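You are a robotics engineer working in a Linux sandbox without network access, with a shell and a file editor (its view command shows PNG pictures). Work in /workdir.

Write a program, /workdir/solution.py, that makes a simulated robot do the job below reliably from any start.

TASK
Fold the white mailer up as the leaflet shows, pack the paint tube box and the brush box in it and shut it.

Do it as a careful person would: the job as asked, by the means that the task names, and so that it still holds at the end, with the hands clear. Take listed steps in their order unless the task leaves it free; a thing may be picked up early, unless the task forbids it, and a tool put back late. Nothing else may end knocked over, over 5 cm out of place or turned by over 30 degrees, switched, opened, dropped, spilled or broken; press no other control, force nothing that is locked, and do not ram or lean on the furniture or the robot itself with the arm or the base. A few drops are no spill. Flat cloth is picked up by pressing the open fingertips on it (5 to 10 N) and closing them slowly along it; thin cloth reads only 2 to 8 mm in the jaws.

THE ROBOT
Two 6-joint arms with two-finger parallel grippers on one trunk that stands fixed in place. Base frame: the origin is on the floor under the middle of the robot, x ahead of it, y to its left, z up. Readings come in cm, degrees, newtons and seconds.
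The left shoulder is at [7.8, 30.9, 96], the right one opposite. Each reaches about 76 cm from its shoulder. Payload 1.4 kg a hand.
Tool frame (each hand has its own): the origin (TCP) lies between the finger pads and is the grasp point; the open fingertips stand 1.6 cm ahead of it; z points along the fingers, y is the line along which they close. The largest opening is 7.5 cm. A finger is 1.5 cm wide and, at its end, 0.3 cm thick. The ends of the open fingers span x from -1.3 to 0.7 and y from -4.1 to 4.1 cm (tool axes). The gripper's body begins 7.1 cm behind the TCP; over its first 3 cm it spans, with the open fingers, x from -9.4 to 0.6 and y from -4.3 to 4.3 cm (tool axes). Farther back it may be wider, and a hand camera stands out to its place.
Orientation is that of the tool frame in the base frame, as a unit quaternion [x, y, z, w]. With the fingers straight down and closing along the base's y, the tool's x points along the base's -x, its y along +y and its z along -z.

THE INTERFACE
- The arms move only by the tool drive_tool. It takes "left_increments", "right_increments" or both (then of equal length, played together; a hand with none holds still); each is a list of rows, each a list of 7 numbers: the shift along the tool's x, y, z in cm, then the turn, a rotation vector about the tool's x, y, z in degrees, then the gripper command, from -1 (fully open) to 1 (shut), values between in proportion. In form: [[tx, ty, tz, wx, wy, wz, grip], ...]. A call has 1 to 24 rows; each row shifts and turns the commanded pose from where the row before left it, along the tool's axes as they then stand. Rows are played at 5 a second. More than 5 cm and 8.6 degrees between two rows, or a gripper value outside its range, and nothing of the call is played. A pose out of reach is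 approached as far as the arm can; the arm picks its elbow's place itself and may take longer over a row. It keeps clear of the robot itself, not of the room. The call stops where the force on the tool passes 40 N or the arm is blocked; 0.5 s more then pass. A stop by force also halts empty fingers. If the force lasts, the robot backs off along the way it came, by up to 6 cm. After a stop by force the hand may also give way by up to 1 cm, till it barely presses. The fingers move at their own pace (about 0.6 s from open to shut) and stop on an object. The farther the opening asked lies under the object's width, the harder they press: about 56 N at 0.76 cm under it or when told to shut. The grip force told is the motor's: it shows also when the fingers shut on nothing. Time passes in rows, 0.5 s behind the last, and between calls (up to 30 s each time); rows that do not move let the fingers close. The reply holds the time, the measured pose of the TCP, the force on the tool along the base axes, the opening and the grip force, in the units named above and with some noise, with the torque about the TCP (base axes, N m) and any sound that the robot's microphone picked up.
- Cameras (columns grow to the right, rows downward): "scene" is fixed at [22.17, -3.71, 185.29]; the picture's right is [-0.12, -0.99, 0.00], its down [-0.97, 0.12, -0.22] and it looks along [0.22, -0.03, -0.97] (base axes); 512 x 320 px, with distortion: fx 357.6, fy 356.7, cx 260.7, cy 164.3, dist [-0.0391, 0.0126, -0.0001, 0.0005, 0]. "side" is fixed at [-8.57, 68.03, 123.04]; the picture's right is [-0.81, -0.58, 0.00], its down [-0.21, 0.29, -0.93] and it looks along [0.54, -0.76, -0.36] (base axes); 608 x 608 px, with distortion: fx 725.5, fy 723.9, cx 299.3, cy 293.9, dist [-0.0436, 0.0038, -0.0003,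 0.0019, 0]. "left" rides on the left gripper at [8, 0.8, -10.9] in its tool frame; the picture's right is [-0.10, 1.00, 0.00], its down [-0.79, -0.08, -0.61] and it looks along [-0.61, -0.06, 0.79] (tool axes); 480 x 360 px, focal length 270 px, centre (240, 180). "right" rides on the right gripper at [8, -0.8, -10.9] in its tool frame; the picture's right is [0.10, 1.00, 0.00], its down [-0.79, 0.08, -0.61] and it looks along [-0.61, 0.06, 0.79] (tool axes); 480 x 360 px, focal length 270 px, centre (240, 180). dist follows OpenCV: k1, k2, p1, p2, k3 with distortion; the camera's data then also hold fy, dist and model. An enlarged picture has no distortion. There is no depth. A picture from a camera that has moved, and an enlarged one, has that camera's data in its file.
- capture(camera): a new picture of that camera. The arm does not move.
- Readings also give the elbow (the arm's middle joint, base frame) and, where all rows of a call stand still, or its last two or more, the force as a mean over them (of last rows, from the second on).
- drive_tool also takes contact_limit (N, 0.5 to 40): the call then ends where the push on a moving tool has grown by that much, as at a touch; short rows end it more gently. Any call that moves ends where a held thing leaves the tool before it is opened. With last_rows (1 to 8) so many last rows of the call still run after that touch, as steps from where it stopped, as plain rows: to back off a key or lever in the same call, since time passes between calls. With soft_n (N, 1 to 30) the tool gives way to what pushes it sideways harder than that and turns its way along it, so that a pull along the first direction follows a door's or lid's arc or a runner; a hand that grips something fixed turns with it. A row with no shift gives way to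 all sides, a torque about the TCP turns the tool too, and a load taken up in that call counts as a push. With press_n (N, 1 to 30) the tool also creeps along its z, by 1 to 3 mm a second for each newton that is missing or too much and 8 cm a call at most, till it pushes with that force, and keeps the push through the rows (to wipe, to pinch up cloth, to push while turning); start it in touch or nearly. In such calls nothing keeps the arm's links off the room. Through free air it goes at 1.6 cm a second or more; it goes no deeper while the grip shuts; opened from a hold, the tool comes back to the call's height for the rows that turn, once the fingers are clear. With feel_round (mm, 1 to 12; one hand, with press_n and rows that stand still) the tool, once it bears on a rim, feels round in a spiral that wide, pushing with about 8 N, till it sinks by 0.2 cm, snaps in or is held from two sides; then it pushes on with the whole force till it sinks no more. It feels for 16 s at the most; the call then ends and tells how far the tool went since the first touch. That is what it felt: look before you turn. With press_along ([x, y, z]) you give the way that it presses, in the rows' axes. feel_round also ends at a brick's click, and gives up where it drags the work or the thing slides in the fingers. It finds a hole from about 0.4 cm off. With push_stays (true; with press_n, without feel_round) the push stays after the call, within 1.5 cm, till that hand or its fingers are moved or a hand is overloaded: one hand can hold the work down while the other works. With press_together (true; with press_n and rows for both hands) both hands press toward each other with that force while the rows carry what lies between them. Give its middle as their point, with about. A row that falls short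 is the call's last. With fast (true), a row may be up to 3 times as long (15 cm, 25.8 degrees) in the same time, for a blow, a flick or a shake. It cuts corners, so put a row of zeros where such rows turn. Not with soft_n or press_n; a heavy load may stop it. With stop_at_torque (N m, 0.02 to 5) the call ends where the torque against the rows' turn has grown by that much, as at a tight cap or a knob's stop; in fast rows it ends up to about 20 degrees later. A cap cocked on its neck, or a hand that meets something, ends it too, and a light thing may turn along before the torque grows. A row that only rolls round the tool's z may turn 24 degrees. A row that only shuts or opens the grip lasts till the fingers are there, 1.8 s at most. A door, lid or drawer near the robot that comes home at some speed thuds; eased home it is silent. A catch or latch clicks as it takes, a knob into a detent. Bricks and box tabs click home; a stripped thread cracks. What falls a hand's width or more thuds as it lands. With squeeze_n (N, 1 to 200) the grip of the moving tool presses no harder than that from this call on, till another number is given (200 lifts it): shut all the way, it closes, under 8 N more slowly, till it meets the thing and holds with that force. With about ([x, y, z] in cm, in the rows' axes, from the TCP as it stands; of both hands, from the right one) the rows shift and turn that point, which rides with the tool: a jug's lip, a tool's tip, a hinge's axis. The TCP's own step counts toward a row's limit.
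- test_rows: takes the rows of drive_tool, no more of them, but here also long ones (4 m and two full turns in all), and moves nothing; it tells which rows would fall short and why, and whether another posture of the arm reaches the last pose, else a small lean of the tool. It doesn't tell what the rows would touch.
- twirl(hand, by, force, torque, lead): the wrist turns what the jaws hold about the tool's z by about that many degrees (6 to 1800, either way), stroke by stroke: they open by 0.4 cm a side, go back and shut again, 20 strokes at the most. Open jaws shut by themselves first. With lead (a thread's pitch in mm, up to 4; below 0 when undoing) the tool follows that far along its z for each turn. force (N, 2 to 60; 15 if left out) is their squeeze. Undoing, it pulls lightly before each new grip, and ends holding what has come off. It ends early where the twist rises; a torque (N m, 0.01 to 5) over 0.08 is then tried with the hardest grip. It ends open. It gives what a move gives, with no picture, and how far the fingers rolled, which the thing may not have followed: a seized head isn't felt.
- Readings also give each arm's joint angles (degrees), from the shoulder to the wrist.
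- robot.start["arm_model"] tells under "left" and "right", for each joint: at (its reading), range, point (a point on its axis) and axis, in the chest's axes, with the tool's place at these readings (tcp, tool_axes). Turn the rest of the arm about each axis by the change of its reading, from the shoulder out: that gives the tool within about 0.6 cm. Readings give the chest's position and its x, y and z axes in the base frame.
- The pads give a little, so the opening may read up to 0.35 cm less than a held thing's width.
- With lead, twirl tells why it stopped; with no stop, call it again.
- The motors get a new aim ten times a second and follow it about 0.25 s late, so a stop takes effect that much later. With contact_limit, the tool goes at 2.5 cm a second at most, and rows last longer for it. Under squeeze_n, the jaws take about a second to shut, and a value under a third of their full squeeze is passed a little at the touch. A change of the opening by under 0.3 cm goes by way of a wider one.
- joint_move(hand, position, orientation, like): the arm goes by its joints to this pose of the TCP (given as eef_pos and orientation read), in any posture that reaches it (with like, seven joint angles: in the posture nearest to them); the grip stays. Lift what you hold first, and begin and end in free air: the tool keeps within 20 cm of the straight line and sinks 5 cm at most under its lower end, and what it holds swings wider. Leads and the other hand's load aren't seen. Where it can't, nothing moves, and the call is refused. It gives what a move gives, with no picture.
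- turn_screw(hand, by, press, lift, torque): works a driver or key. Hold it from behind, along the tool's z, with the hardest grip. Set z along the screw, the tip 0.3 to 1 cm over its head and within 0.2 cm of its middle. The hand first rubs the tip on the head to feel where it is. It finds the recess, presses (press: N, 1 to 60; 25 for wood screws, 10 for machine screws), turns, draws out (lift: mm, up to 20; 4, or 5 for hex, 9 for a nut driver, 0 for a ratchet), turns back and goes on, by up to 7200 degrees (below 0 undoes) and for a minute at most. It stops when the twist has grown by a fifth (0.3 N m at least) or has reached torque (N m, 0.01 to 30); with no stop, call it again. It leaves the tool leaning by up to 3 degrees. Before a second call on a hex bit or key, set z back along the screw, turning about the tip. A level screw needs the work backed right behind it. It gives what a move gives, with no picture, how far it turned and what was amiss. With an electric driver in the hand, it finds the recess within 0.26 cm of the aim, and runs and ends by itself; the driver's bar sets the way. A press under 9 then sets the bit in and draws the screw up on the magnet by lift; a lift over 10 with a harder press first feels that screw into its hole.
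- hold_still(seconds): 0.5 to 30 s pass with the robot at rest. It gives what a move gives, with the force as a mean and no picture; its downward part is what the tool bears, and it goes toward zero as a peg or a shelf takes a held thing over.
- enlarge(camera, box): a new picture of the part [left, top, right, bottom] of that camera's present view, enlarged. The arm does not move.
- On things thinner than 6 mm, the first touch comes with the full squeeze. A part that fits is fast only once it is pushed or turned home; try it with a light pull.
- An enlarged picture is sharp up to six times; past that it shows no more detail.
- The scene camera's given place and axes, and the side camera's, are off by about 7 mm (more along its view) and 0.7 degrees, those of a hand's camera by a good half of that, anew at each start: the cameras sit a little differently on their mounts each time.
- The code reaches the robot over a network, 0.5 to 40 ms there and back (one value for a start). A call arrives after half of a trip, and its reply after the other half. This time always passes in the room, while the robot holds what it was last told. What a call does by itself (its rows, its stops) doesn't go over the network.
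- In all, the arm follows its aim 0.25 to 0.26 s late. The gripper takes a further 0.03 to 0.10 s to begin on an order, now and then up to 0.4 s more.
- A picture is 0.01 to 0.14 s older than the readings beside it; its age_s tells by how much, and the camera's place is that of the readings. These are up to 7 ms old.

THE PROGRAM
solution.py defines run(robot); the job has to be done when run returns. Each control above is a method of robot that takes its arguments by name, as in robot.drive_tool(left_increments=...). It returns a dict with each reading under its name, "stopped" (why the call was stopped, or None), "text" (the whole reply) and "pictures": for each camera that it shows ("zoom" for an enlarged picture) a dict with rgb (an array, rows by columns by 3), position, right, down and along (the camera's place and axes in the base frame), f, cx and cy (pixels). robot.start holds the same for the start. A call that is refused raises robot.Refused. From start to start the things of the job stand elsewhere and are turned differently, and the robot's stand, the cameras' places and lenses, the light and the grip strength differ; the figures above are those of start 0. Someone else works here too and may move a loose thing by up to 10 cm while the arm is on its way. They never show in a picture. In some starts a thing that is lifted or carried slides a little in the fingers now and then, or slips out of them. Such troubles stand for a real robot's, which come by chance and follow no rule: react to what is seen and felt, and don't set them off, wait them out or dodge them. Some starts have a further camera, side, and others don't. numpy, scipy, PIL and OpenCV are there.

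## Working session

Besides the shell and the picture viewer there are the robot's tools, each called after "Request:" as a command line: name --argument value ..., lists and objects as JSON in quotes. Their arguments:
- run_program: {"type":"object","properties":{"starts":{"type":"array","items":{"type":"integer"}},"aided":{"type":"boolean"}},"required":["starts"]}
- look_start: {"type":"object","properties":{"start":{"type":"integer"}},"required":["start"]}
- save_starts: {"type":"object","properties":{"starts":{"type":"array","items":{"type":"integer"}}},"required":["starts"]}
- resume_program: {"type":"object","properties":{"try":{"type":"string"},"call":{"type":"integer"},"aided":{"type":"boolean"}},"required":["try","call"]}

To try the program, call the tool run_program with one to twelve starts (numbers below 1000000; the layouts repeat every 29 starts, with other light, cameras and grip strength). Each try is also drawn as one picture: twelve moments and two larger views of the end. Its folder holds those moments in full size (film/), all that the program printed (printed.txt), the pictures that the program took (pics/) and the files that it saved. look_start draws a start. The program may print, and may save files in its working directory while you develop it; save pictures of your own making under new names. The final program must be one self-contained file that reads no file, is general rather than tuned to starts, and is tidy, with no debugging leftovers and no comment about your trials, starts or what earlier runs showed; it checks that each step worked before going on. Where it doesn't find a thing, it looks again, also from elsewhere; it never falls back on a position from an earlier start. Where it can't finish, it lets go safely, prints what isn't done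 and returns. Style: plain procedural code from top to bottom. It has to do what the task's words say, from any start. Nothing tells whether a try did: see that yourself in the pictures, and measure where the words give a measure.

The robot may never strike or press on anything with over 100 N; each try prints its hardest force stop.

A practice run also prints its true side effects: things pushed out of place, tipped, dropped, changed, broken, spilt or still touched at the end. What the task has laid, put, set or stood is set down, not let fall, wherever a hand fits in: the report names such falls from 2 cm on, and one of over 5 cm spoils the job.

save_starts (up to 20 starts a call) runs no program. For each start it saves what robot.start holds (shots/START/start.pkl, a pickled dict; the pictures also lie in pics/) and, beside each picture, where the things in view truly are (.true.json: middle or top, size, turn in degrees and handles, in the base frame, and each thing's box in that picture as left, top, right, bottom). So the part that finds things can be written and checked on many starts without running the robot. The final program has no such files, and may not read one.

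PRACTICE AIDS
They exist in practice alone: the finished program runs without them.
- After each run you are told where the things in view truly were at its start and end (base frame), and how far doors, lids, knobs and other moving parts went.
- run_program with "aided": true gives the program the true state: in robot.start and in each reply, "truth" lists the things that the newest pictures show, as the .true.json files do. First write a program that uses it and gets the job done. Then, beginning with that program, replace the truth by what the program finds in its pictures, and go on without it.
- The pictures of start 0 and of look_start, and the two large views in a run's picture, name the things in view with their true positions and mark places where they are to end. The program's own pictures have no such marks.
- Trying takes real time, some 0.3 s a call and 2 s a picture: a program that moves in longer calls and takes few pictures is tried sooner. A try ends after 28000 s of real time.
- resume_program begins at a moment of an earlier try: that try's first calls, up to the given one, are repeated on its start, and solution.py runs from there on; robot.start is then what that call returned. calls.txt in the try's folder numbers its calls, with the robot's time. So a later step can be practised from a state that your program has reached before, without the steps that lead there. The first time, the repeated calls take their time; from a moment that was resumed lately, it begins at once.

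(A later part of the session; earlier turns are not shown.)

```bash
cd /workdir; cat fin/h_sides.py fin/i_lid.py
```

```text
# ---------------------------------------------------------------- ears and side walls

def fold_flap(hand, hinge, outward, inward, up, lean, flip, push, lead=0, low=0, radius=2.6):
    """Sweep a flap round its upright hinge with one finger, then pinch it flat against its panel.

    The flap sticks out along outward and is folded toward inward. At first the hand is turned ahead by
    lead degrees and goes lower by low. Returns whether two layers of card were pinched.
    """
    outward, inward, up = np.array([outward, inward, up], float)
    R = flat_on(outward, up, lean, flip)

    def finger(out, round_, gap, force=0, early=0, back=0):
        tip = hinge + out * outward + (round_ - gap / 2) * inward - back * R[:, 2] - early * low * up
        return target(tip, rot(np.cross(inward, up) * lead * early) @ R, gap, force * along(out, round_))

    def along(out, round_):
        return unit(out * inward - round_ * outward)

    go({hand: [finger(radius, -2, 0, 0, 1, 6), finger(radius, -2, 0, 0, 1)]}, turn=8)
    go({hand: [finger(radius, -.3, 0, push, 1), finger(.9 * radius, .43 * radius, 0, push, 1),
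               finger(.6 * radius, .78 * radius, 0, push, 1)]}, rows=2)
    opening = [finger(1.3, 2.2, .55 * min(k + 1, 8), push, max(0, 1 - (k + 1) / 8)) for k in range(9)]
    go({hand: [(*goal[:2], .55 * k, goal[3]) for k, goal in enumerate(opening)]})
    for out, round_, gap in ((1.3, 2.2, 4.4), (.4, 2.5, 3.8), (-.8, 2.6, 2.8)):
        if out < 1:
            go({hand: finger(out, round_, gap, push)}, rows=3)
        push = np.clip(push + insist(hand, up) @ along(out, round_), .5, 4.5)
    go({hand: [finger(-1.7, 2.6, 2.7, .6 * push), finger(-2.6, 2.5, 2.55), finger(-2.6, 1.6, 1.7),
               finger(-2.6, .8, .9), shut(finger(-2.6, .6, .6))]}, rows=2, hold=2)
    pinched = jaws(hand) > .33
    go({hand: [finger(-2.6, 1.7, 1.7), finger(-2.6, 2.7, 2.7), finger(-.6, 2.9, 2.9), finger(1, 2.8, 3.3),
               finger(3, 2.6, 4.4, back=5)]}, rows=2)
    return pinched


def fold_ear(wall):
    s, _, worker = roles()
    ear = f'{worker} {WALLS[wall]} ear'
    for _ in range(5):
        angle = S['angles'][WALLS[wall]]
        manner = (48, 1, 1.6, 18, 1, 2.9) if wall == FRONT else (42, -1, 1.1)
        pinched = fold_flap(worker, on_wall(wall, 2.5, angle, -8 * s), [0, -s, 0], wall_swing(wall, angle),
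                            wall_up(wall, angle), *manner)
        measure(ear, 'front', 'back', guesses=[{ear: a} for a in ((92,) if pinched else (20, 55, 92))])
        if S['angles'][ear] > 75:
            return
    raise RuntimeError(f'the {ear} does not stay in')


def fold_ears():
    s, holder, worker = roles()
    if holds_lid():
        go({holder: hold_down()})
    fold_ear(FRONT)
    plan = {worker: [target([-2, 18 * -s, 12]), target([2, 18 * -s, 10], flank(-s, 45, 0))]}
    if holds_lid():
        plan[holder] = hold_down(88, 84)
        expect({'back': 88})
    go(plan, turn=8)
    fold_ear(BACK)


def at_side(s, v, w, lean, gap, force=ZERO, ahead=39, u=.2):
    """The hand on side s with its inner finger at a place by the side wall."""
    R = flank(s, lean, ahead)
    return target([u, v * s, w] + s * R[:, 1] * gap / 2, R, gap, force)


def roll_side(hand):
    """From under its edge, raise a side wall, roll its inner part over the ears and push the tab home."""
    s, tilt = SIDE[hand], -3 if holds_lid() else 0
    go({hand: [at_side(s, 8.3 + 8.3 * cos(a) + .45 * sin(a), HALF + 8.3 * sin(a) - .45 * cos(a), lean, 0, ahead=ahead)
               for a, lean, ahead in ((15, 50, 15), (30, 48, 20), (45, 42, 26), (60, 35, 33), (75, 25, 38),
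                                      (90, 18, 39))]}, rows=2)
    go({hand: [at_side(s, 7.4, 8.1, 18, 2, [0, -2 * s, 0]), at_side(s, 5.8, 7.3, 18, 4, [0, -1.5 * s, -1]),
               at_side(s, 4.7, 5.6, 18, 5.1, [0, 0, -2])]}, rows=3)
    go({hand: [at_side(s, 4.6, 4, 12, 4.9, [0, 0, -2.5]), at_side(s, 5.1, 2.3, 0, 4.1, [0, .5 * s, -1])]}, rows=3)
    for k, (squeeze, push) in enumerate(((8, 10), (8, 14), (5, 10), (12, 18), (8, 14), (4, 10))):
        heard = go({hand: [at_side(s, 6.3, 2.3, tilt, 2.5), at_side(s, 7.1, 2.4, tilt / 3, 1.5),
                           shut(at_side(s, 7.5, 2.5, 2, .95))]}, rows=3, hold=2, squeeze_n=200)
        if k == 0 and jaws(hand) < .55:
            go({hand: [at_side(s, 6.3, 2.5, 0, 3), at_side(s, 6.3, 8, 10, 3), at_side(s, 14, 9, 35, 1, ahead=25)]},
               rows=3)
            return False
        if jaws(hand) < 1.15 and 'click' not in heard:
            S['box'] = target([0, tip_of(hand)[1] - 7.95 * s, 0], np.eye(3))[:2]
            retake()
            heard = go({hand: shut(at_side(s, 7.5, 1.5, 0, .95, [0, 0, -push]))}, rows=4, hold=2, squeeze_n=squeeze)
        w = tip_of(hand)[2]
        heard += go({hand: shut(at_side(s, 7.5, min(w, 2.5), 0, .95))}, rows=3)
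        if 'click' not in heard:
            heard = go({hand: [at_side(s, 6.9, w, 0, 1.9), at_side(s, 6.3, 2.3, tilt, 3)]},
                       rows=3, hold=10, squeeze_n=200)
        if 'click' in heard:
            expect({f'{hand} {name}': angle for name, angle in
                    (('outer', 90), ('top', 82), ('inner', 98), ('front ear', 90), ('back ear', 90))})
            return True
    raise RuntimeError(f'the {hand} side wall does not click home')


def fold_side():
    """Lift the mailer to get a finger under the working hand's side wall, set it down and roll that wall."""
    s, holder, worker = roles()
    for _ in range(3):
        if holds_lid():
            lifted = [lid_at(88, 88), turned(lid_at(80, 76, rise=2.7), [0, 0, 2.7], [-4 * s, 0, 0])]
        else:
            lifted = turned(held(2.2), [0, 7.5 * s, 2.2], [-1.5 * s, 0, 0])
        go({holder: lifted, worker: [at_side(-s, 20.5, w, 50, 0, ahead=15) for w in (8, .7)]}, turn=8)
        go({worker: at_side(-s, 16.6, .7, 50, 0, ahead=15)}, step=1)
        go({holder: hold_down(88, 88, 3) if holds_lid() else held(0, -3 * UP)}, hold=1)
        if hold_slid():
            retake_lid() if holds_lid() else retake_side()
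        go({holder: anchored()}, rows=3)
        expect({worker + ' outer': 5, worker + ' top': 5, worker + ' inner': 8 if worker + ' inner' in S['angles'] else 4})
        measure('front', 'back')
        go({holder: anchored()}, rows=2)
        if roll_side(worker):
            return
    raise RuntimeError(f'the {worker} side wall cannot be rolled in')


def anchored():
    return hold_down(89, 88, 16, 1) if holds_lid() else held(0, [0, -1.5 * S['side'], -13])


def pinch_side(hand, w=2):
    """From astride a finished side wall, take hold of it."""
    s = SIDE[hand]
    go({hand: [at_side(s, 7.1, w, 0, 1.8), at_side(s, 7.1, 1.8, 2, 1.8, ahead=48, u=1.3),
               shut(at_side(s, 7.5, 1.8, 3, .95, ahead=48, u=1.3))]}, rows=3, hold=4, squeeze_n=30)


def retake_side():
    """Let the held side wall go and take it anew where it belongs."""
    s, holder, _ = roles()
    for _ in range(3):
        tip, R = now(holder)
        go({holder: (tip, R, 1.9, ZERO)}, rows=3, squeeze_n=200)
        go({holder: (np.array([*tip[:2], TABLE + 8]), R)})
        S['holder'] = None
        measure()
        go({holder: at_side(s, 7.1, 8, 0, 1.8)})
        pinch_side(holder)
        S['grip'] = tip_of(holder), pose_in_box(S[holder]['aim'])[1]
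        if jaws(holder) > .55 and not hold_slid():
            S['holder'] = holder
            return
    raise RuntimeError('the side wall cannot be held')


def change_hands():
    """The working hand takes the finished side wall, and moves the mailer over to its own side."""
    s, holder, worker = roles()
    pinch_side(worker)
    go({holder: lid_at(88, 88)}, rows=2)
    go({holder: jaws_to(3)}, rows=2)
    go({holder: [backed_off(lid_at(88, 88), 10, 3), target([-2, 19 * s, 12], flat_on([0, s, 0], UP, 48))]})
    S['holder'] = None
    measure('front', 'back')
    S.update(side=-s, holder=worker, grip=(tip_of(worker), pose_in_box(S[worker]['aim'])[1]))
    s, holder, worker = roles()
    for _ in range(3):
        go({holder: held(1.2)})
        set_station(s, 41)
        go({holder: [held(1.2), held(0, -8 * UP)], worker: target([-2, -19 * s, 12])})
        if jaws(holder) > .55:
            measure()
            return
        retake_side()
    raise RuntimeError('the mailer slips from the hand')


# ---------------------------------------------------------------- packing

def free_tray():
    """Set the finished tray down between the hands and let go of it."""
    s, holder, worker = roles()
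    go({worker: [at_side(-s, 7.1, 1.8, 0, 1.8), at_side(-s, 7.1, 8, 0, 1.8), at_side(-s, 20, 12, 15, 3)]},
       rows=3, squeeze_n=200)
    go({holder: held(1)})
    set_box(max(40, S['home'][0] - 6), 0, 0)
    go({holder: [held(1), held(0, -UP)]})
    loose, S['holder'] = backed_off(held(), 0, 1.9), None
    go({holder: loose}, rows=3, squeeze_n=200)
    go({holder: [shifted(loose, 0, 0, 7), at_side(s, 20, 12, 15, 3)]})
    measure()


def in_tray(views, hand):
    """Whether a hand's item shows in the tray, and nowhere outside it."""
    space = block((-4.7, 4.7), (-7.8, 7.8), (0, 4.9)) @ S['box'][1].T + S['box'][0]
    near = block((-9, 9), (-14, 14), (0, 6)) @ S['box'][1].T + S['box'][0]
    inside = outside = 0
    for view in views:
        patch = cv2.morphologyEx(view[ITEMS[hand]['colour']].astype(np.uint8), cv2.MORPH_OPEN, np.ones((3, 3)))
        within = cover(view, [space], solid=True)
        inside += (patch * within).sum()
        outside += (patch * (1 - within) * cover(view, [near], solid=True)).sum()
    return inside > 100 + 15 * outside


def offset_in_hand(view, hand):
    """How far the held item's middle lies from the fingers' end, in the box frame."""
    tip, R = now(hand)
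    axes, size = R @ pointing(0, 24, 180).T, item_size(hand)
    points = patch_of(seated(view), ITEMS[hand]['colour'])[0]
    centre = tip + axes[:, 2] * (size[2] / 2 - grasp_height(hand))
    if len(points) > 12:
        centre = fit_block(view, points, size, centre, axes, np.array([1, .15, .4, 2, 6, 2]))[1]
    return (centre - tip) @ S['box'][1]


def pack(hand, u, tilt):
    """Set a hand's item down across the tray at u, tilted away from the lid by some degrees."""
    s = SIDE[hand]

    def over_tray(v, rise, gap=SHUT, force=ZERO):
        w = grasp_height(hand) + .3 + rise
        return target([u - sin(tilt) * w / 2, v * s, w], rot([0, -tilt, 0]) @ pointing(-90 * s, 24, 90 * s), gap, force)

    for _ in range(3):
        carry_item(hand, lambda _: [over_tray(22, 4.5), over_tray(15, 7.5), over_tray(0, 7.5)], 24)
        view = measure()[1 + HANDS.index(hand)]
        v, gap = np.clip(-s * offset_in_hand(view, hand)[1], -2.5, 2.5), item_size(hand)[1] + .8
        go({hand: [over_tray(v, 6), over_tray(v, .6)]}, step=1.5)
        go({hand: over_tray(v, 0, SHUT, -1.5 * UP)}, rows=3)
        go({hand: over_tray(v, .1, gap)}, rows=4, squeeze_n=200)
        S['carrier'] = None
        go({hand: [over_tray(v, 7, gap), over_tray(16, 9, gap)]}, step=2)
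        if in_tray(measure(), hand):
            return
        S['items'][hand] = search_item(hand)
    raise RuntimeError(f'the {ITEMS[hand]["name"]} is not in the mailer')


def pack_items():
    free_tray()
    pack(LEFT, 1.5, 8)
    pack(RIGHT, -1.3, 0)


# ---------------------------------------------------------------- wings, tuck flap and lid

def at_lid_top(hand, gap, force=ZERO):
    s = SIDE[hand]
    return target(on_panel('lid', 16.3, s), flat_on([0, s, 0], panel_axes('lid')[0], 32), gap, force)


def on_rim(out=0, up=0, newtons=0, gap=1.1):
    """The left hand on top of the left side wall."""
    return at_side(1, 7.85 + out - (gap - 1.1) / 2, 5.2 + up, 35, gap, -newtons * UP, ahead=20, u=-1)


def fold_wings():
    """One hand holds the lid by its top while the other folds a wing in."""
    expect({'lid': 3})
    for worker, holder in ((RIGHT, LEFT), (LEFT, RIGHT)):
        s, wing = SIDE[worker], worker + ' wing'
        for _ in range(3):
            go({holder: [shifted(at_lid_top(holder, 5), 0, -8 * s, 8), backed_off(at_lid_top(holder, 5), 7)],
                worker: target([5, 17 * s, 14], flat_on([0, s, 0], UP, 62), SHUT, ZERO)}, turn=8)
            measure('lid', 'back')
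            go({holder: at_lid_top(holder, 5)})
            go({holder: [at_lid_top(holder, 2), shut(at_lid_top(holder, .3))]}, rows=3, hold=1)
            if jaws(holder) > .1:
                break
            go({holder: backed_off(at_lid_top(holder, SHUT), 7)})
        else:
            raise RuntimeError('the lid cannot be held')
        go({holder: shut(at_lid_top(holder, .3, [0, 1.5 * s, -11]))}, rows=2)
        for _ in range(5):
            measure('lid', 'back', wing)
            up, _, inward = panel_axes('lid')
            pinched = fold_flap(worker, on_panel('lid', 13.6, 7.27 * s), [0, s, 0], inward, up, 65, 1, 1.8)
            measure(wing, 'lid', guesses=[{wing: a} for a in ((98,) if pinched else (20, 55))])
            if pinched and S['angles'][wing] > 80:
                break
        else:
            raise RuntimeError(f'the {wing} does not stay in')
        go({holder: shut(at_lid_top(holder, .3))}, rows=2)
        if worker == LEFT:
            set_box(max(40.5, S['home'][0] - 7.5), 7, -7)
            go({worker: on_rim(9, 9), holder: shut(at_lid_top(holder, .3))}, step=1)
        go({holder: [at_lid_top(holder, 4), backed_off(at_lid_top(holder, 4), 8)]}, rows=3)


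def at_tuck(lid, tuck, gap=SHUT, newtons=0):
    up = panel_axes('tuck', lid=lid, tuck=tuck)[0]
    return target(on_panel('tuck', 20, -2, lid=lid, tuck=tuck), flat_on([0, -1, 0], up, 42), gap, -newtons * UP)


def fold_tuck():
    """With the tray held down by its rim, the right hand bends the tuck flap over."""
    go({LEFT: on_rim(3, 3), RIGHT: backed_off(at_tuck(3, 0, 5), 5)}, turn=8)
    measure('lid', 'back', 'left wing', 'right wing')
    for _ in range(3):
        lid, tuck = S['angles']['lid'], S['angles'].get('tuck', 0)
        go({LEFT: [on_rim(1.5, .4), on_rim(0, .4), on_rim(0, 0, 9)], RIGHT: at_tuck(lid, tuck, 5)}, rows=3)
        go({RIGHT: [at_tuck(lid, tuck, 2), at_tuck(lid, tuck)]}, rows=3, hold=1)
        go({RIGHT: [at_tuck(a, b, SHUT, newtons) for a, b, newtons in
                    ((-6, 25, 1), (-15, 50, 3), (-24, 75, 4), (-32, 100, 5), (-33, 112, 5.5))]}, rows=2, hold=2)
        bent = jaws(RIGHT) > .1
        go({RIGHT: [at_tuck(-10, 80, SHUT, 2), at_tuck(28, 52), at_tuck(11, 54)]}, rows=3)
        loose = at_tuck(11, 54, 3)
        go({RIGHT: [loose, backed_off(loose, 6), shifted(backed_off(loose, 6), 0, -3, 3)]}, rows=3)
        expect({'back': 90, 'lid': 5, 'tuck': 55})
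        if bent:
            measure('lid')
            return
        measure('lid', 'tuck', guesses=[{'tuck': a} for a in (2, 28, 55)])
    raise RuntimeError('the tuck flap does not stay bent')


def astride(point, slope, gap, force=ZERO):
    """The right hand with its front finger at a point and the other one gap farther back, up a slope."""
    R = flat_on([0, -1, 0], wall_swing(BACK, slope), 54)
    return target(point + gap / 2 * wall_up(BACK, slope) - .6 * R[:, 0], R, gap, force)


def fork(lid, tuck, below=2, down=0, ahead=0, loose=0):
    """The open right hand over the fold between lid and tuck flap, a finger on each, which keeps the flap bent."""
    front = on_panel('tuck', 20.6, 3, -HALF - loose, lid=lid, tuck=tuck)
    span = on_panel('lid', 17.8 - below, 3, -HALF - loose, lid=lid) - front
    up, _, inward = panel_axes('lid', lid=lid)
    return astride(front, max(-42, atan(span[2], span[0])), np.linalg.norm(span), ahead * inward - down * up)


def forked():
    """The angles of lid and tuck flap that the right hand's fingers tell."""
    def slope(d):
        return atan(-d[0], d[2]) + np.degrees(HALF / np.hypot(d[0], d[2]))

    tip, R = pose_in_box(now(RIGHT))
    middle, half = tip + .6 * R[:, 0], R[:, 1] * np.sign(R[0, 1] + R[2, 1] / 2) * jaws(RIGHT) / 2
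    lean = slope(middle + half - on_panel('lid', 9.3, 0))
    lid = lean + 90 - S['angles']['back']
    return lid, (slope(middle - half - on_panel('lid', 17.8, 0, lid=lid)) - lean) % 360


def on_lid(lid, slope, gap, ahead=0, down=0):
    """The right hand's rear finger on top of the lid."""
    return astride(on_panel('lid', 15.8, 2.5, -HALF, lid=lid) - gap * wall_up(BACK, slope), slope, gap,
                   [ahead, 0, -down])


def backstop(off=0, newtons=0):
    """The left hand behind the back wall, which keeps the tray from sliding."""
    R = rot(-6 * UP) @ flat_on([0, 1, 0], wall_up(BACK, 86), 40, -1)
    return target(on_panel('back', 9.3, 4.6) + [.55 + off, 0, -.9], R, SHUT, [-newtons, 0, 0])


def fork_upright_lid():
    """Take lid and tuck flap in the fork, then move the left hand from the rim to behind the tray."""
    lid, tuck = S['angles']['lid'], S['angles']['tuck']
    loose = fork(lid + 3, tuck, 1.2, loose=.8)
    go({RIGHT: [shifted(loose, -.5, -3, 3.5), loose]}, turn=8)
    touching = fork(lid + 6, tuck, 1.3, .5)
    expect({'back': 91})
    go({RIGHT: [touching, fork(19, 70, 1.7, 2.2), fork(25, 85, 2, 3.7)]}, rows=3)
    go({LEFT: on_rim(0, .2, 0, 2.2)}, rows=3)
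    go({LEFT: [on_rim(1.8, 1.6, 0, 2.2), shifted(backstop(2), -1.5, 10, 3), shifted(backstop(2), 0, 5, 1)]}, turn=8)
    expect({'lid': 20, 'tuck': 95})
    measure()
    go({LEFT: [backstop(1.5), backstop(.3)]})
    return 25, .8


def fork_sprung_lid():
    """Take a lid that has sprung half open in the fork again."""
    lid, tuck = S['angles']['lid'], S['angles']['tuck']
    loose = fork(lid, tuck, loose=.8)
    go({LEFT: [shifted(backstop(2), 0, 5, 1), backstop(1.5), backstop(.3)],
        RIGHT: [shifted(loose, -.5, -3, 3.5), loose]}, turn=8)
    go({LEFT: backstop(), RIGHT: [fork(lid, tuck, 2, 1), fork(lid - 3, max(tuck, 72), 2, 2.5, -1),
                                  fork(lid - 3, max(tuck, 88), 2, 4, -1.5)]}, rows=3)
    return lid - 3, -.7


def lower_lid(aim, ahead):
    """Lower the lid in the fork, with the tuck flap bent enough to pass inside the front wall."""
    down = 4.4
    for k in range(10):
        lid, tuck = forked()
        if aim > 71 and tuck > 100:
            break
        ahead = np.clip(ahead + .1 * np.clip(aim - lid - 2, -12, 10), -2, 4)
        down = np.clip(down + .06 * np.clip(114 - tuck, -15, 12), 3, 8)
        aim = lid + (13 if tuck > 100 or k == 0 else 3)
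        aim = 73 if aim > 67 else aim
        go({LEFT: backstop(.1), RIGHT: fork(aim, 104 if k else 98, 2, down, ahead)}, rows=3)
    go({RIGHT: [on_lid(73, 25, 3.3, 2, 4.5), on_lid(76, 4, 3.8, 1, 5), on_lid(80, 0, 5.6, 0, 5)]}, rows=3)
    go({RIGHT: on_lid(91, 0, 5.6, 0, 8)}, rows=4, hold=2)


def square_front():
    """With the lid held down, press the front wall against the tuck flap for a while, and let go."""
    go({LEFT: backstop(.1), RIGHT: [on_lid(91, 0, 6.2, 0, 7), on_lid(91, 18, 6.2, 0, 7)]}, rows=3)
    go({LEFT: [backstop(), backstop(0, 2), backstop(0, 4.5)],
        RIGHT: [on_lid(91, 20, 4.6, 1, 7), on_lid(91, 22, 3.5, 3, 7), on_lid(91, 24, 2.8, 5, 7)]}, rows=3, hold=2)
    wait(12)
    top = on_lid(91, 0, 5.6)
    go({LEFT: [backstop(.1), backstop(1.5), shifted(backstop(2), 0, 8, 8)],
        RIGHT: [on_lid(91, 14, 5.6, 0, 4), on_lid(91, 0, 5.6, 0, 2), shifted(top, 0, 0, 1)]}, rows=3)
    go({RIGHT: [shifted(top, 0, -1, 6), shifted(top, 0, -8, 9)]}, rows=3)


def shut_lid():
    for attempt in range(4):
        lower_lid(*(fork_sprung_lid() if attempt else fork_upright_lid()))
        expect({'lid': 91, 'tuck': 89})
        measure()
        square_front()
        go({hand: target([0, 17 * s, 12.5], pointing(-90 * s, 40, 90 * s), OPEN, ZERO) for hand, s in SIDE.items()},
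           turn=8)
        wait(20)
        measure('lid', 'tuck', 'front', guesses=[{'lid': lid, 'tuck': tuck} for lid, tuck in
                                                 ((91, 89), (75, 89), (55, 89), (55, 55), (55, 33), (35, 55))])
        if S['angles']['lid'] > 80:
            return
    raise RuntimeError('the lid does not stay shut')


# ---------------------------------------------------------------- the job

STEPS = (('find the mailer', calibrate),
         ('move the two boxes aside', clear_table),
         ('take up the mailer', raise_back_off_table),
         ('raise the lid', take_lid),
         ('fold the back wall', crease_back),
         ('raise the front wall', take_front),
         ('fold the front wall', crease_front),
         ('fold the first two ears', fold_ears),
         ('roll the first side wall', fold_side),
         ('change hands', change_hands),
         ('fold the other two ears', fold_ears),
         ('roll the other side wall', fold_side),
         ('pack the two boxes', pack_items),
         ('fold the wings', fold_wings),
         ('fold the tuck flap', fold_tuck),
         ('shut the lid', shut_lid))


def let_go():
    """Set a carried item down, ease off, open the jaws and draw the hands back."""
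    if S['carrier']:
        hand = S['carrier']
        go({hand: over_item(hand, S['spots'][hand], 0, 24, SHUT, 7.5)})
        set_aside(hand, 24)
    go({hand: (*now(hand), jaws(hand) + 1.5, ZERO) for hand in HANDS}, rows=4, squeeze_n=200)
    for hand in HANDS:
        tip, R = now(hand)
        go({hand: (tip - np.clip(90 - tip[2], 0, 10) * R[:, 2], R)})


def run(robot):
    S.clear()
    S.update(robot=robot, last=robot.start, angles={}, items={}, tints={}, holder=None, carrier=None)
    S['scene error'] = np.zeros(6)
    for hand in HANDS:
        S[hand] = {'errors': np.zeros(12), 'mount': ZERO, 'gap': OPEN}
        resync(hand)
    S['overview'] = as_view('scene', robot.start['pictures']['scene'])
    for k, (_, step) in enumerate(STEPS):
        try:
            step()
        except (RuntimeError, ValueError, robot.Refused) as trouble:
            print(f'Stopped: {trouble}. Not done:', ', '.join(name for name, _ in STEPS[k:]))
            let_go()
            return
    print('The mailer is folded, packed and shut.')
```

```bash
cd /workdir; cat fin/b_model.py fin/e_look.py fin/f_items.py fin/z_dev.py
```

```text
# ---------------------------------------------------------------- the mailer as hinged panels

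HALF = 0.15  # half the card's thickness


def mirrored(outline):
    return [(u, -v) for u, v in outline[::-1]]


def make_panels():
    """name: (parent, point on the hinge, hinge axis, outline on the flat blank, anticlockwise)."""
    panels = {}
    for name, parent, u, way, half in (
            ('floor', None, 0, 0, [(4.4, 8.3), (-4.4, 8.3)]),
            ('front', 'floor', -4.4, 1, [(-4.4, 8), (-9.27, 8), (-9.27, 1.08), (-8.5, .8), (-8.2, .2)]),
            ('back', 'floor', 4.4, -1, [(9.3, 8), (4.4, 8)]),
            ('lid', 'back', 9.3, -1, [(17.8, 7.27), (9.3, 7.27)]),
            ('tuck', 'lid', 17.8, -1, [(22.05, 4.6), (21.9, 5.4), (21.4, 6.1), (20.7, 6.6), (19.9, 6.73),
                                       (17.8, 6.73)])):
        panels[name] = (parent, np.array([u, 0, 0.0]), np.array([0, way, 0.0]), np.array(half + mirrored(half)))
    ear = [(9.02, 8), (8.95, 9.45), (7.5, 11.95), (5.15, 11.95), (4.75, 11.55), (4.75, 8)]
    for hand, s in SIDE.items():
        for name, parent, outline in (
                ('front ear', 'front', [(-u, v) for u, v in ear[::-1]]),
                ('back ear', 'back', ear),
                ('outer', 'floor', [(4.4, 8.3), (4.53, 9), (4.53, 13.25), (-4.53, 13.25), (-4.53, 9), (-4.4, 8.3)]),
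                ('top', hand + ' outer', [(4.12, 13.25), (4.1, 13.9), (-4.1, 13.9), (-4.12, 13.25)]),
                ('inner', hand + ' top', [(4.1, 13.9), (3.8, 18.55), (1.1, 18.55), (.85, 18.85), (-.85, 18.85),
                                          (-1.1, 18.55), (-3.8, 18.55), (-4.1, 13.9)]),
                ('wing', 'lid', [(17.05, 7.27), (15.7, 11.2), (13.1, 11.2), (12.1, 10.6), (11.2, 9.95),
                                 (10.5, 9.25), (9.95, 8.5), (9.62, 7.75), (9.55, 7.27)])):
            panels[f'{hand} {name}'] = (parent, np.array([0, s * outline[0][1], 0]), np.array([s, 0, 0.0]),
                                        np.array(outline if s > 0 else mirrored(outline)))
    return panels


PANELS = make_panels()
HINGES = list(PANELS)[1:]


def place(angles):
    """Each panel's (R, t), taking points of the flat blank to the box frame."""
    poses = {'floor': (np.eye(3), HALF * UP)}
    for name in HINGES:
        parent, point, axis, _ = PANELS[name]
        R, t = poses[parent]
        turn = rot(axis * angles.get(name, 0))
        poses[name] = (R @ turn, t + R @ (point - turn @ point))
    return poses


def rim_samples(outline, half, step=0.4):
    """Points along both faces' rims of a slab, with the outward and the face's direction at each."""
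    rows = []
    for a, b in zip(outline, np.roll(outline, -1, 0)):
        count = max(1, int(np.linalg.norm(b - a) / step))
        du, dv = unit(b - a)
        rows += [[(*(a + (b - a) * (k + .5) / count), face * half), (dv, -du, 0), (0, 0, face)]
                 for k in range(count) for face in (1, -1)]
    return np.array(rows, float)


def slab_faces(outline, half):
    top, bottom = (np.c_[outline, np.full(len(outline), w)] for w in (half, -half))
    return [top, bottom, *np.stack([top, np.roll(top, 1, 0), np.roll(bottom, 1, 0), bottom], 1)]


def hangs_on(name, hinge):
    return name is not None and (name == hinge or hangs_on(PANELS[name][0], hinge))


RIMS = {name: rim_samples(panel[3], HALF) for name, panel in PANELS.items()}
FACES = {name: slab_faces(panel[3], HALF) for name, panel in PANELS.items()}
MOVED_BY = np.array([[hangs_on(name, hinge) for hinge in HINGES] for name in PANELS for _ in RIMS[name]])


def mailer(pose, angles):
    """The mailer in the base frame: rim samples, faces, and each hinge's point and axis."""
    origin, axes = pose
    poses = {name: (axes @ R, origin + axes @ t) for name, (R, t) in place(angles).items()}
    rims = np.vstack([RIMS[name] @ R.T + [t, ZERO, ZERO] for name, (R, t) in poses.items()])
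    faces = [face @ R.T + t for name, (R, t) in poses.items() for face in FACES[name]]
    hinges = np.array([(R @ PANELS[name][1] + t, R @ PANELS[name][2]) for name, (R, t) in poses.items()])
    return rims, faces, hinges[1:]


# ---------------------------------------------------------------- looking

STANCES = ((28, 22), (30, 36), (24, 14))  # x and |y| of places high above the table


def stance(hand, k=0):
    x, y = STANCES[k]
    return np.array([x, y * SIDE[hand], 97.0]), pointing(0, 0, 180), OPEN, ZERO


def capture(camera):
    S['last'] = reply = {**S['last'], **S['robot'].capture(camera=camera)}
    return as_view(camera, reply['pictures'][camera])


def close_up(point, radius):
    """An enlarged view of the scene camera round a point of the box frame."""
    (x, y), depth = project(S['overview'], target(point)[0])
    rows, columns = S['overview']['index'].shape
    reach = np.array([columns / rows, 1]) * radius * S['overview']['f'] / depth
    box = np.clip([[x, y] - reach, [x, y] + reach], 0, [columns, rows]).astype(int).ravel().tolist()
    S['last'] = reply = {**S['last'], **S['robot'].enlarge(camera='scene', box=box)}
    return as_view('scene', reply['pictures']['zoom'])


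def set_box(x, y, yaw):
    S['box'] = np.array([x, y, TABLE]), rot(yaw * UP)


def expect(angles):
    S['angles'].update(angles)


def find_blank(view):
    """The flat blank's pose in a view of the scene camera; the arms make way if it doesn't show."""
    for k in range(len(STANCES) + 1):
        view = seated(view)
        learn_tint([view])
        pose = sweep(tinted(view), (np.array([44, 0, TABLE]), np.eye(3)), {}, 26, 60, 1)
        spread = [1, 1, 0, 0, 0, 3] + [0] * len(HINGES)
        pose, _, _, matched, bare = fit([tinted(view)], pose, {}, spread, [[0, 0, 1, 0, 0, 0]])
        if matched > 45 + 4 * bare:
            return pose
        if k < len(STANCES):
            go({hand: stance(hand, k) for hand in HANDS}, step=4, turn=8)
            view = capture('scene')
    raise RuntimeError('the mailer is not to be seen')


def calibrate():
    """Find the blank and use it as a pattern to learn the errors of the arms and the cameras."""
    view = S['overview']
    for attempt in range(3):
        S['box'] = find_blank(view)
        S.setdefault('home', S['box'][0])
        go({hand: stance(hand) for hand in HANDS}, step=4, turn=8)
        views = []
        for v, w, azimuth, tilt, x_azimuth in ((11.5, 9, 90, 15, 130), (12, 6.5, 70, 28, 80), (14, 7, 90, 40, 150)):
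            go({hand: eased(hand, (target([0, v * s, w])[0], pointing(-azimuth * s, tilt, x_azimuth * s), OPEN))
                for hand, s in SIDE.items()}, step=3.5, turn=8)
            view = view if views else close_up([6, 0, 0], 24)
            views += [capture(hand) for hand in HANDS]
        for own in (views[::2], views[1::2]):
            learn_mount(own)
            learn_tint([seated(each) for each in own])
        S['box'], agreeing = learn_arms(views, S['box'])
        for hand in HANDS:
            S[hand]['aim'] = true_pose(hand, S[hand]['q'])
        if agreeing >= 3 - attempt // 2:
            S['scene error'] = fit([tinted(seated(view))], S['box'], {}, np.zeros(6 + len(HINGES)),
                                   [[1, 1, 1, .7, .7, .7]])[2][0]
            return
        go({hand: stance(hand) for hand in HANDS}, step=4, turn=8)
        for hand in HANDS:
            S[hand].update(errors=np.zeros(12), aim=true_pose(hand, S[hand]['q'], np.zeros(12)))
        view = capture('scene')
    raise RuntimeError('the hand cameras do not agree on the mailer')


def best_fit(views, poses, guesses, free):
    """The best fit from some poses and guesses of the angles: score, pose, angles and length on bare table."""
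    fits = []
    for (i, pose), (k, guess) in product(enumerate(poses), enumerate(guesses)):
        angles = {**S['angles'], **guess}
        loose = [name.endswith(('outer', 'top', 'inner')) and angles.get(name, 0) < 45 for name in HINGES]
        spread = [8 if name in free else 5 if flat else 2.5 for name, flat in zip(HINGES, loose)]
        play = [[.15] * 3 + [.5] * 3 if view['camera'] in HANDS else [.05] * 3 + [.02] * 3 for view in views]
        pose, angles, _, matched, bare = fit(views, pose, angles, [.6, .6, .15, 1.2, 1.2, 1.5] + spread, play)
        fits.append((matched - 3 * bare - 10 * (i > 0) - 4 * (k > 0), pose, angles, bare))
    return max(fits, key=lambda each: each[0])


def measure(*free, guesses=({},)):
    """Find the mailer's place and the angles of some hinges anew. Returns the views."""
    before = S['box']
    for reach in (0, 14, 24):
        if reach:
            whole = tinted(seated(capture('scene')))
            S['box'] = sweep(whole, before, S['angles'], reach, 3 * reach, 1)
        views = [tinted(seated(view)) for view in (close_up([3, 0, 3], 17), capture(LEFT), capture(RIGHT))]
        score, pose, angles, bare = best_fit(views, [S['box'], sweep(views[0], S['box'], S['angles'], 4, 9, .5)],
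                                             guesses, free)
        if score > 12 and bare < 10 + score / 10:
            break
    else:
        S['box'] = before
        raise RuntimeError('the mailer is not to be seen as it should be')
    set_box(*pose[0][:2], atan(pose[1][1, 0], pose[1][0, 0]))
    expect({name: angles[name] for name in free})
    if S['holder']:
        retake()
    return views


def retake():
    """Note where along the mailer the holding hand now has it."""
    (tip, R), (old, Q) = pose_in_box(now(S['holder'])), S['grip']
    turn = atan(np.cross(Q[:, 1], R[:, 1])[2], Q[:2, 1] @ R[:2, 1])
    S['grip'] = np.array([old[0] if holds_lid() else tip[0], tip[1], old[2]]), rot(turn * UP) @ Q


def holds_lid():
    return S['grip'][0][2] > 8


def search_item(hand):
    """Look for a hand's item from above, from one place after another."""
    for k in range(len(STANCES)):
        go({hand: stance(hand, k)}, step=4, turn=8, squeeze_n=200)
        for camera in ('scene', hand):
            found = item_in(seated(capture(camera)), hand)
            if found:
                return found
    raise RuntimeError(f'the {ITEMS[hand]["name"]} is not to be seen')


# ---------------------------------------------------------------- handling the two items
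# Each hand has its own item; S['items'][hand] is its place, the azimuth of its length, and whether it stands.

def item_size(hand):
    """An item's length, width across the jaws and height, as it stands or lies."""
    length, width, thickness = ITEMS[hand]['size']
    return (length, thickness, width) if S['items'][hand][2] else (length, width, thickness)


def grasp_height(hand):
    return max(item_size(hand)[2] - 2.2, .55)


def over_item(hand, place, azimuth, tilt, gap, rise=0):
    return np.array([*place, TABLE + grasp_height(hand) + rise]), pointing(azimuth, tilt, azimuth + 180), gap, ZERO


def holds_item(hand):
    return abs(jaws(hand) - item_size(hand)[1]) < .4


def sight_item(hand, tilt=None):
    """Hover behind an item till the hand's camera finds it where expected. Returns the hand's tilt."""
    for _ in range(5):
        place, azimuth, _ = S['items'][hand]
        tilts = [tilt] if tilt else range(18, 46, 3)
        lean = max(tilts, key=lambda a: min(2, *(room(hand, over_item(hand, place, azimuth, a, 0, z)) for z in (0, 8))))
        behind = place - 4 * np.array([cos(azimuth), sin(azimuth)])
        go({hand: over_item(hand, behind, azimuth, lean, OPEN, 7)}, step=3.5, turn=8, hold=1, squeeze_n=200)
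        seen = item_in(seated(capture(hand)), hand)
        S['items'][hand] = seen or search_item(hand)
        if seen and np.linalg.norm(seen[0] - place) < 2.5 and abs(seen[1] - azimuth) < 20:
            return lean
    raise RuntimeError(f'the {ITEMS[hand]["name"]} is not where it is looked for')


def carry_item(hand, way, tilt=None):
    """Pick an item up and take it along way(tilt); fetch it anew if it is missed or slips out."""
    for _ in range(5):
        lean = sight_item(hand, tilt)
        place, azimuth, _ = S['items'][hand]
        go({hand: [over_item(hand, place, azimuth, lean, item_size(hand)[1] + 3, z) for z in (3.5, 0)]}, rows=3)
        go({hand: jaws_to(SHUT)}, rows=5, squeeze_n=25)
        go({hand: over_item(hand, place, azimuth, lean, SHUT, 3.5)})
        if holds_item(hand):
            go({hand: way(lean)}, step=3, turn=8)
        if holds_item(hand):
            S['carrier'] = hand
            return lean
        tip, R = now(hand)
        go({hand: (np.array([*tip[:2], max(tip[2], 85)]), R, OPEN, ZERO)}, squeeze_n=200)
        S['items'][hand] = search_item(hand)
    raise RuntimeError(f'the {ITEMS[hand]["name"]} does not stay in the hand')


def set_aside(hand, tilt):
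    """Set the carried item down at its place beside the work."""
    spot, gap = S['spots'][hand], item_size(hand)[1] + 2.8
    go({hand: [over_item(hand, spot, 0, tilt, SHUT, z) for z in (.6, 0)]}, rows=3)
    go({hand: jaws_to(gap)}, rows=3, squeeze_n=200)
    go({hand: over_item(hand, spot, 0, tilt, gap, 8)})
    S['items'][hand], S['carrier'] = (spot, 0, S['items'][hand][2]), None


def clear_table():
    """Move both items out of the way of the folding."""
    x = np.clip(S['home'][0] + 14, 50, 54)
    S['spots'] = {LEFT: np.array([x, max(S['home'][1] + 34, 35)]), RIGHT: np.array([x, -36])}
    for hand, spot in S['spots'].items():
        S['items'][hand] = item_in(seated(S['overview']), hand) or search_item(hand)
        for _ in range(3):
            set_aside(hand, carry_item(hand, lambda tilt: over_item(hand, spot, 0, tilt, SHUT, 3.5)))
            sight_item(hand)
            if np.linalg.norm(S['items'][hand][0] - spot) < 6:
                break
        else:
            raise RuntimeError(f'the {ITEMS[hand]["name"]} is in the way')




# ================================================================ development logging (not part of the final program)
import builtins, pickle, sys, traceback, time
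np.set_printoptions(precision=1,suppress=True,linewidth=200)
DEV={'n':0,'truth':[],'said':0}
TN={'front wall':'front','back wall':'back','lid':'lid','tuck flap':'tuck'}
for _w in HANDS:
    for _a,_b in (('front ear',)*2,('back ear',)*2,('outer wall','outer'),('wall top','top'),('inner wall','inner'),('lid wing','wing')): TN[_w+' '+_a]=_w+' '+_b
def _short(k): return k.replace('left ','L').replace('right ','R').replace('front ear','fe').replace('back ear','be').replace('outer','out').replace('inner','in')
def log(*a): builtins.print(*a,file=open('log.txt','a')); trace('#',*a)
def trace(*a): builtins.print(*a,file=open('trace.txt','a'))
def say(*a):
    log(*a)
    if DEV['said']<8: DEV['said']+=1; builtins.print(' '.join(map(str,a))[:90])
def _where():
    f=sys._getframe(); out=[]
    while f:
        if f.f_code.co_filename==run.__code__.co_filename and f.f_code.co_firstlineno<_where.__code__.co_firstlineno-20 and f.f_code.co_name not in ('go','run','capture','close_up','measure','<genexpr>'): out.append('%s:%d'%(f.f_code.co_name,f.f_lineno-f.f_code.co_firstlineno))
        f=f.f_back
    return out[0] if out else '?'
def _tang(): return {TN[t['name'][13:]]:t['now'] for t in DEV['truth'] if t['name'][13:] in TN and 'now' in t}
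def _tbox():
    t=[t for t in DEV['truth'] if t['name']=='white mailer']
    return t[0] if t else None
def _tstr():
    t=_tbox(); return ' '.join('%s=%.0f'%(_short(k),v) for k,v in sorted(_tang().items()) if abs(v)>=2.5)+(' @%s %s y%d t%d'%(*t['centre'][:2],t['yaw']+90,t['tilt']) if t else '')
class _Proxy:
    def __init__(s,robot): s.r=robot; s.start=robot.start; s.Refused=robot.Refused
    def __getattr__(s,name):
        def call(**kw):
            DEV['n']+=1; r=getattr(s.r,name)(**kw)
            if name in ('capture','enlarge'): DEV['truth']=list({t['name']:t for t in DEV['truth']+r.get('truth',[])}.values())
            else: DEV['truth']=r.get('truth',[])
            odd=[l for l in r['text'].split('\n') if not l.startswith(('clock','left_','right_','chest','truth','left joints allow','right joints allow','stops so far'))]
            if odd and name not in ('capture','enlarge'): (log if 'click' in odd[0] or 'held thing' in odd[0] else say)(DEV['n'],_where(),'TEXT',[o[:110] for o in odd])
            return r
        return call
_go,_measure,_run,_item_in,_learn_arms,_best_fit,_fold_flap,_in_tray,_offset,_forked=go,measure,run,item_in,learn_arms,best_fit,fold_flap,in_tray,offset_in_hand,forked
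def go(*a,**k):
    r=_go(*a,**k); L=S['last']
    if 'box' in S: trace(DEV['n'],_where(),*['%s %s e%s F%s g%.2f'%(h[0],tip_of(h),(now(h)[0]-S[h]['aim'][0])@S['box'][1],(L[h+'_wrist_force']@S['box'][1]).round().astype(int),jaws(h)) for h in HANDS],'|',_tstr())
    return r
def _pack(v): return {k:(cv2.imencode('.png',x)[1] if k=='rgb' else x) for k,x in v.items() if k not in ('index','red','blue','green','free')}
def _dump(tag,views,**k):
    pickle.dump(dict(k,tag=tag,views=[_pack(v) for v in views],truth=DEV['truth'],S={a:b for a,b in S.items() if a not in ('robot','overview','last')}),open('d%03d_%s.pkl'%(DEV['n'],tag.replace(':','')),'wb'))
def best_fit(views,poses,guesses,free):
    _dump(_where(),views,guesses=guesses,free=free); DEV['fit']=r=_best_fit(views,poses,guesses,free); return r
def measure(*free,**k):
    before=S['box']; r=_measure(*free,**k); o,R=S['box']; t=_tbox(); T=_tang()
    log(DEV['n'],_where(),'sc %.0f/%.0f'%(DEV['fit'][0],DEV['fit'][3]),'moved',(o-before[0])[:2],'e',(o-t['centre'])[:2] if t else o[:2],'%.1f'%(rvec(R)[2]-(t['yaw']+90 if t else 0)),*['%s %.0f(%s)'%(_short(f),S['angles'][f],'%.0f'%T[f] if f in T else '?') for f in free],'|',_tstr())
    return r
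def item_in(view,hand):
    r=_item_in(view,hand); t=[t for t in DEV['truth'] if t['name']==ITEMS[hand]['name']]; _dump('item',[view],hand=hand)
    log(DEV['n'],_where(),'item',hand[0],view['camera'],r and (r[0],round(r[1]),r[2]),t and (t[0]['centre'],t[0]['yaw'],t[0]['tilt'])); return r
def learn_arms(views,pose):
    _dump('calib',views); r=_learn_arms(views,pose); t=_tbox(); log('calib',r[1],r[0][0],'%.1f'%rvec(r[0][1])[2],_tstr(),*[S[h]['mount'] for h in HANDS],{k:round(float(v),3) for k,v in S['tints'].items()}); return r
def fold_flap(*a,**k):
    r=_fold_flap(*a,**k)
    if not r: say(DEV['n'],'FLAP MISSED',_where())
    return r
def in_tray(views,hand):
    r=_in_tray(views,hand); log('in tray',r,[(t['name'],to_box(np.array(t['centre'])),t.get('tilt')) for t in DEV['truth'] if t['name'].endswith('box')]); return r
def offset_in_hand(view,hand):
    r=_offset(view,hand); log('in hand',r,[(np.array(t['centre'])-now(hand)[0])@S['box'][1] for t in DEV['truth'] if t['name']==ITEMS[hand]['name']]); return r
def forked():
    r=_forked(); trace('forked',np.array(r)); return r
def _staged(name,f):
    def g():
        if DEV.get('over'): return
        try: f()
        except Exception: log(traceback.format_exc()); raise
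        log('== %s at call %d, t=%.0f'%(f.__name__,DEV['n'],S['last']['clock'])); DEV['over']=name==UNTIL
    return name,g
STEPS=[_staged(*s) for s in STEPS]
def run(robot):
    DEV['truth']=robot.start.get('truth',[]); _run(_Proxy(robot))
```

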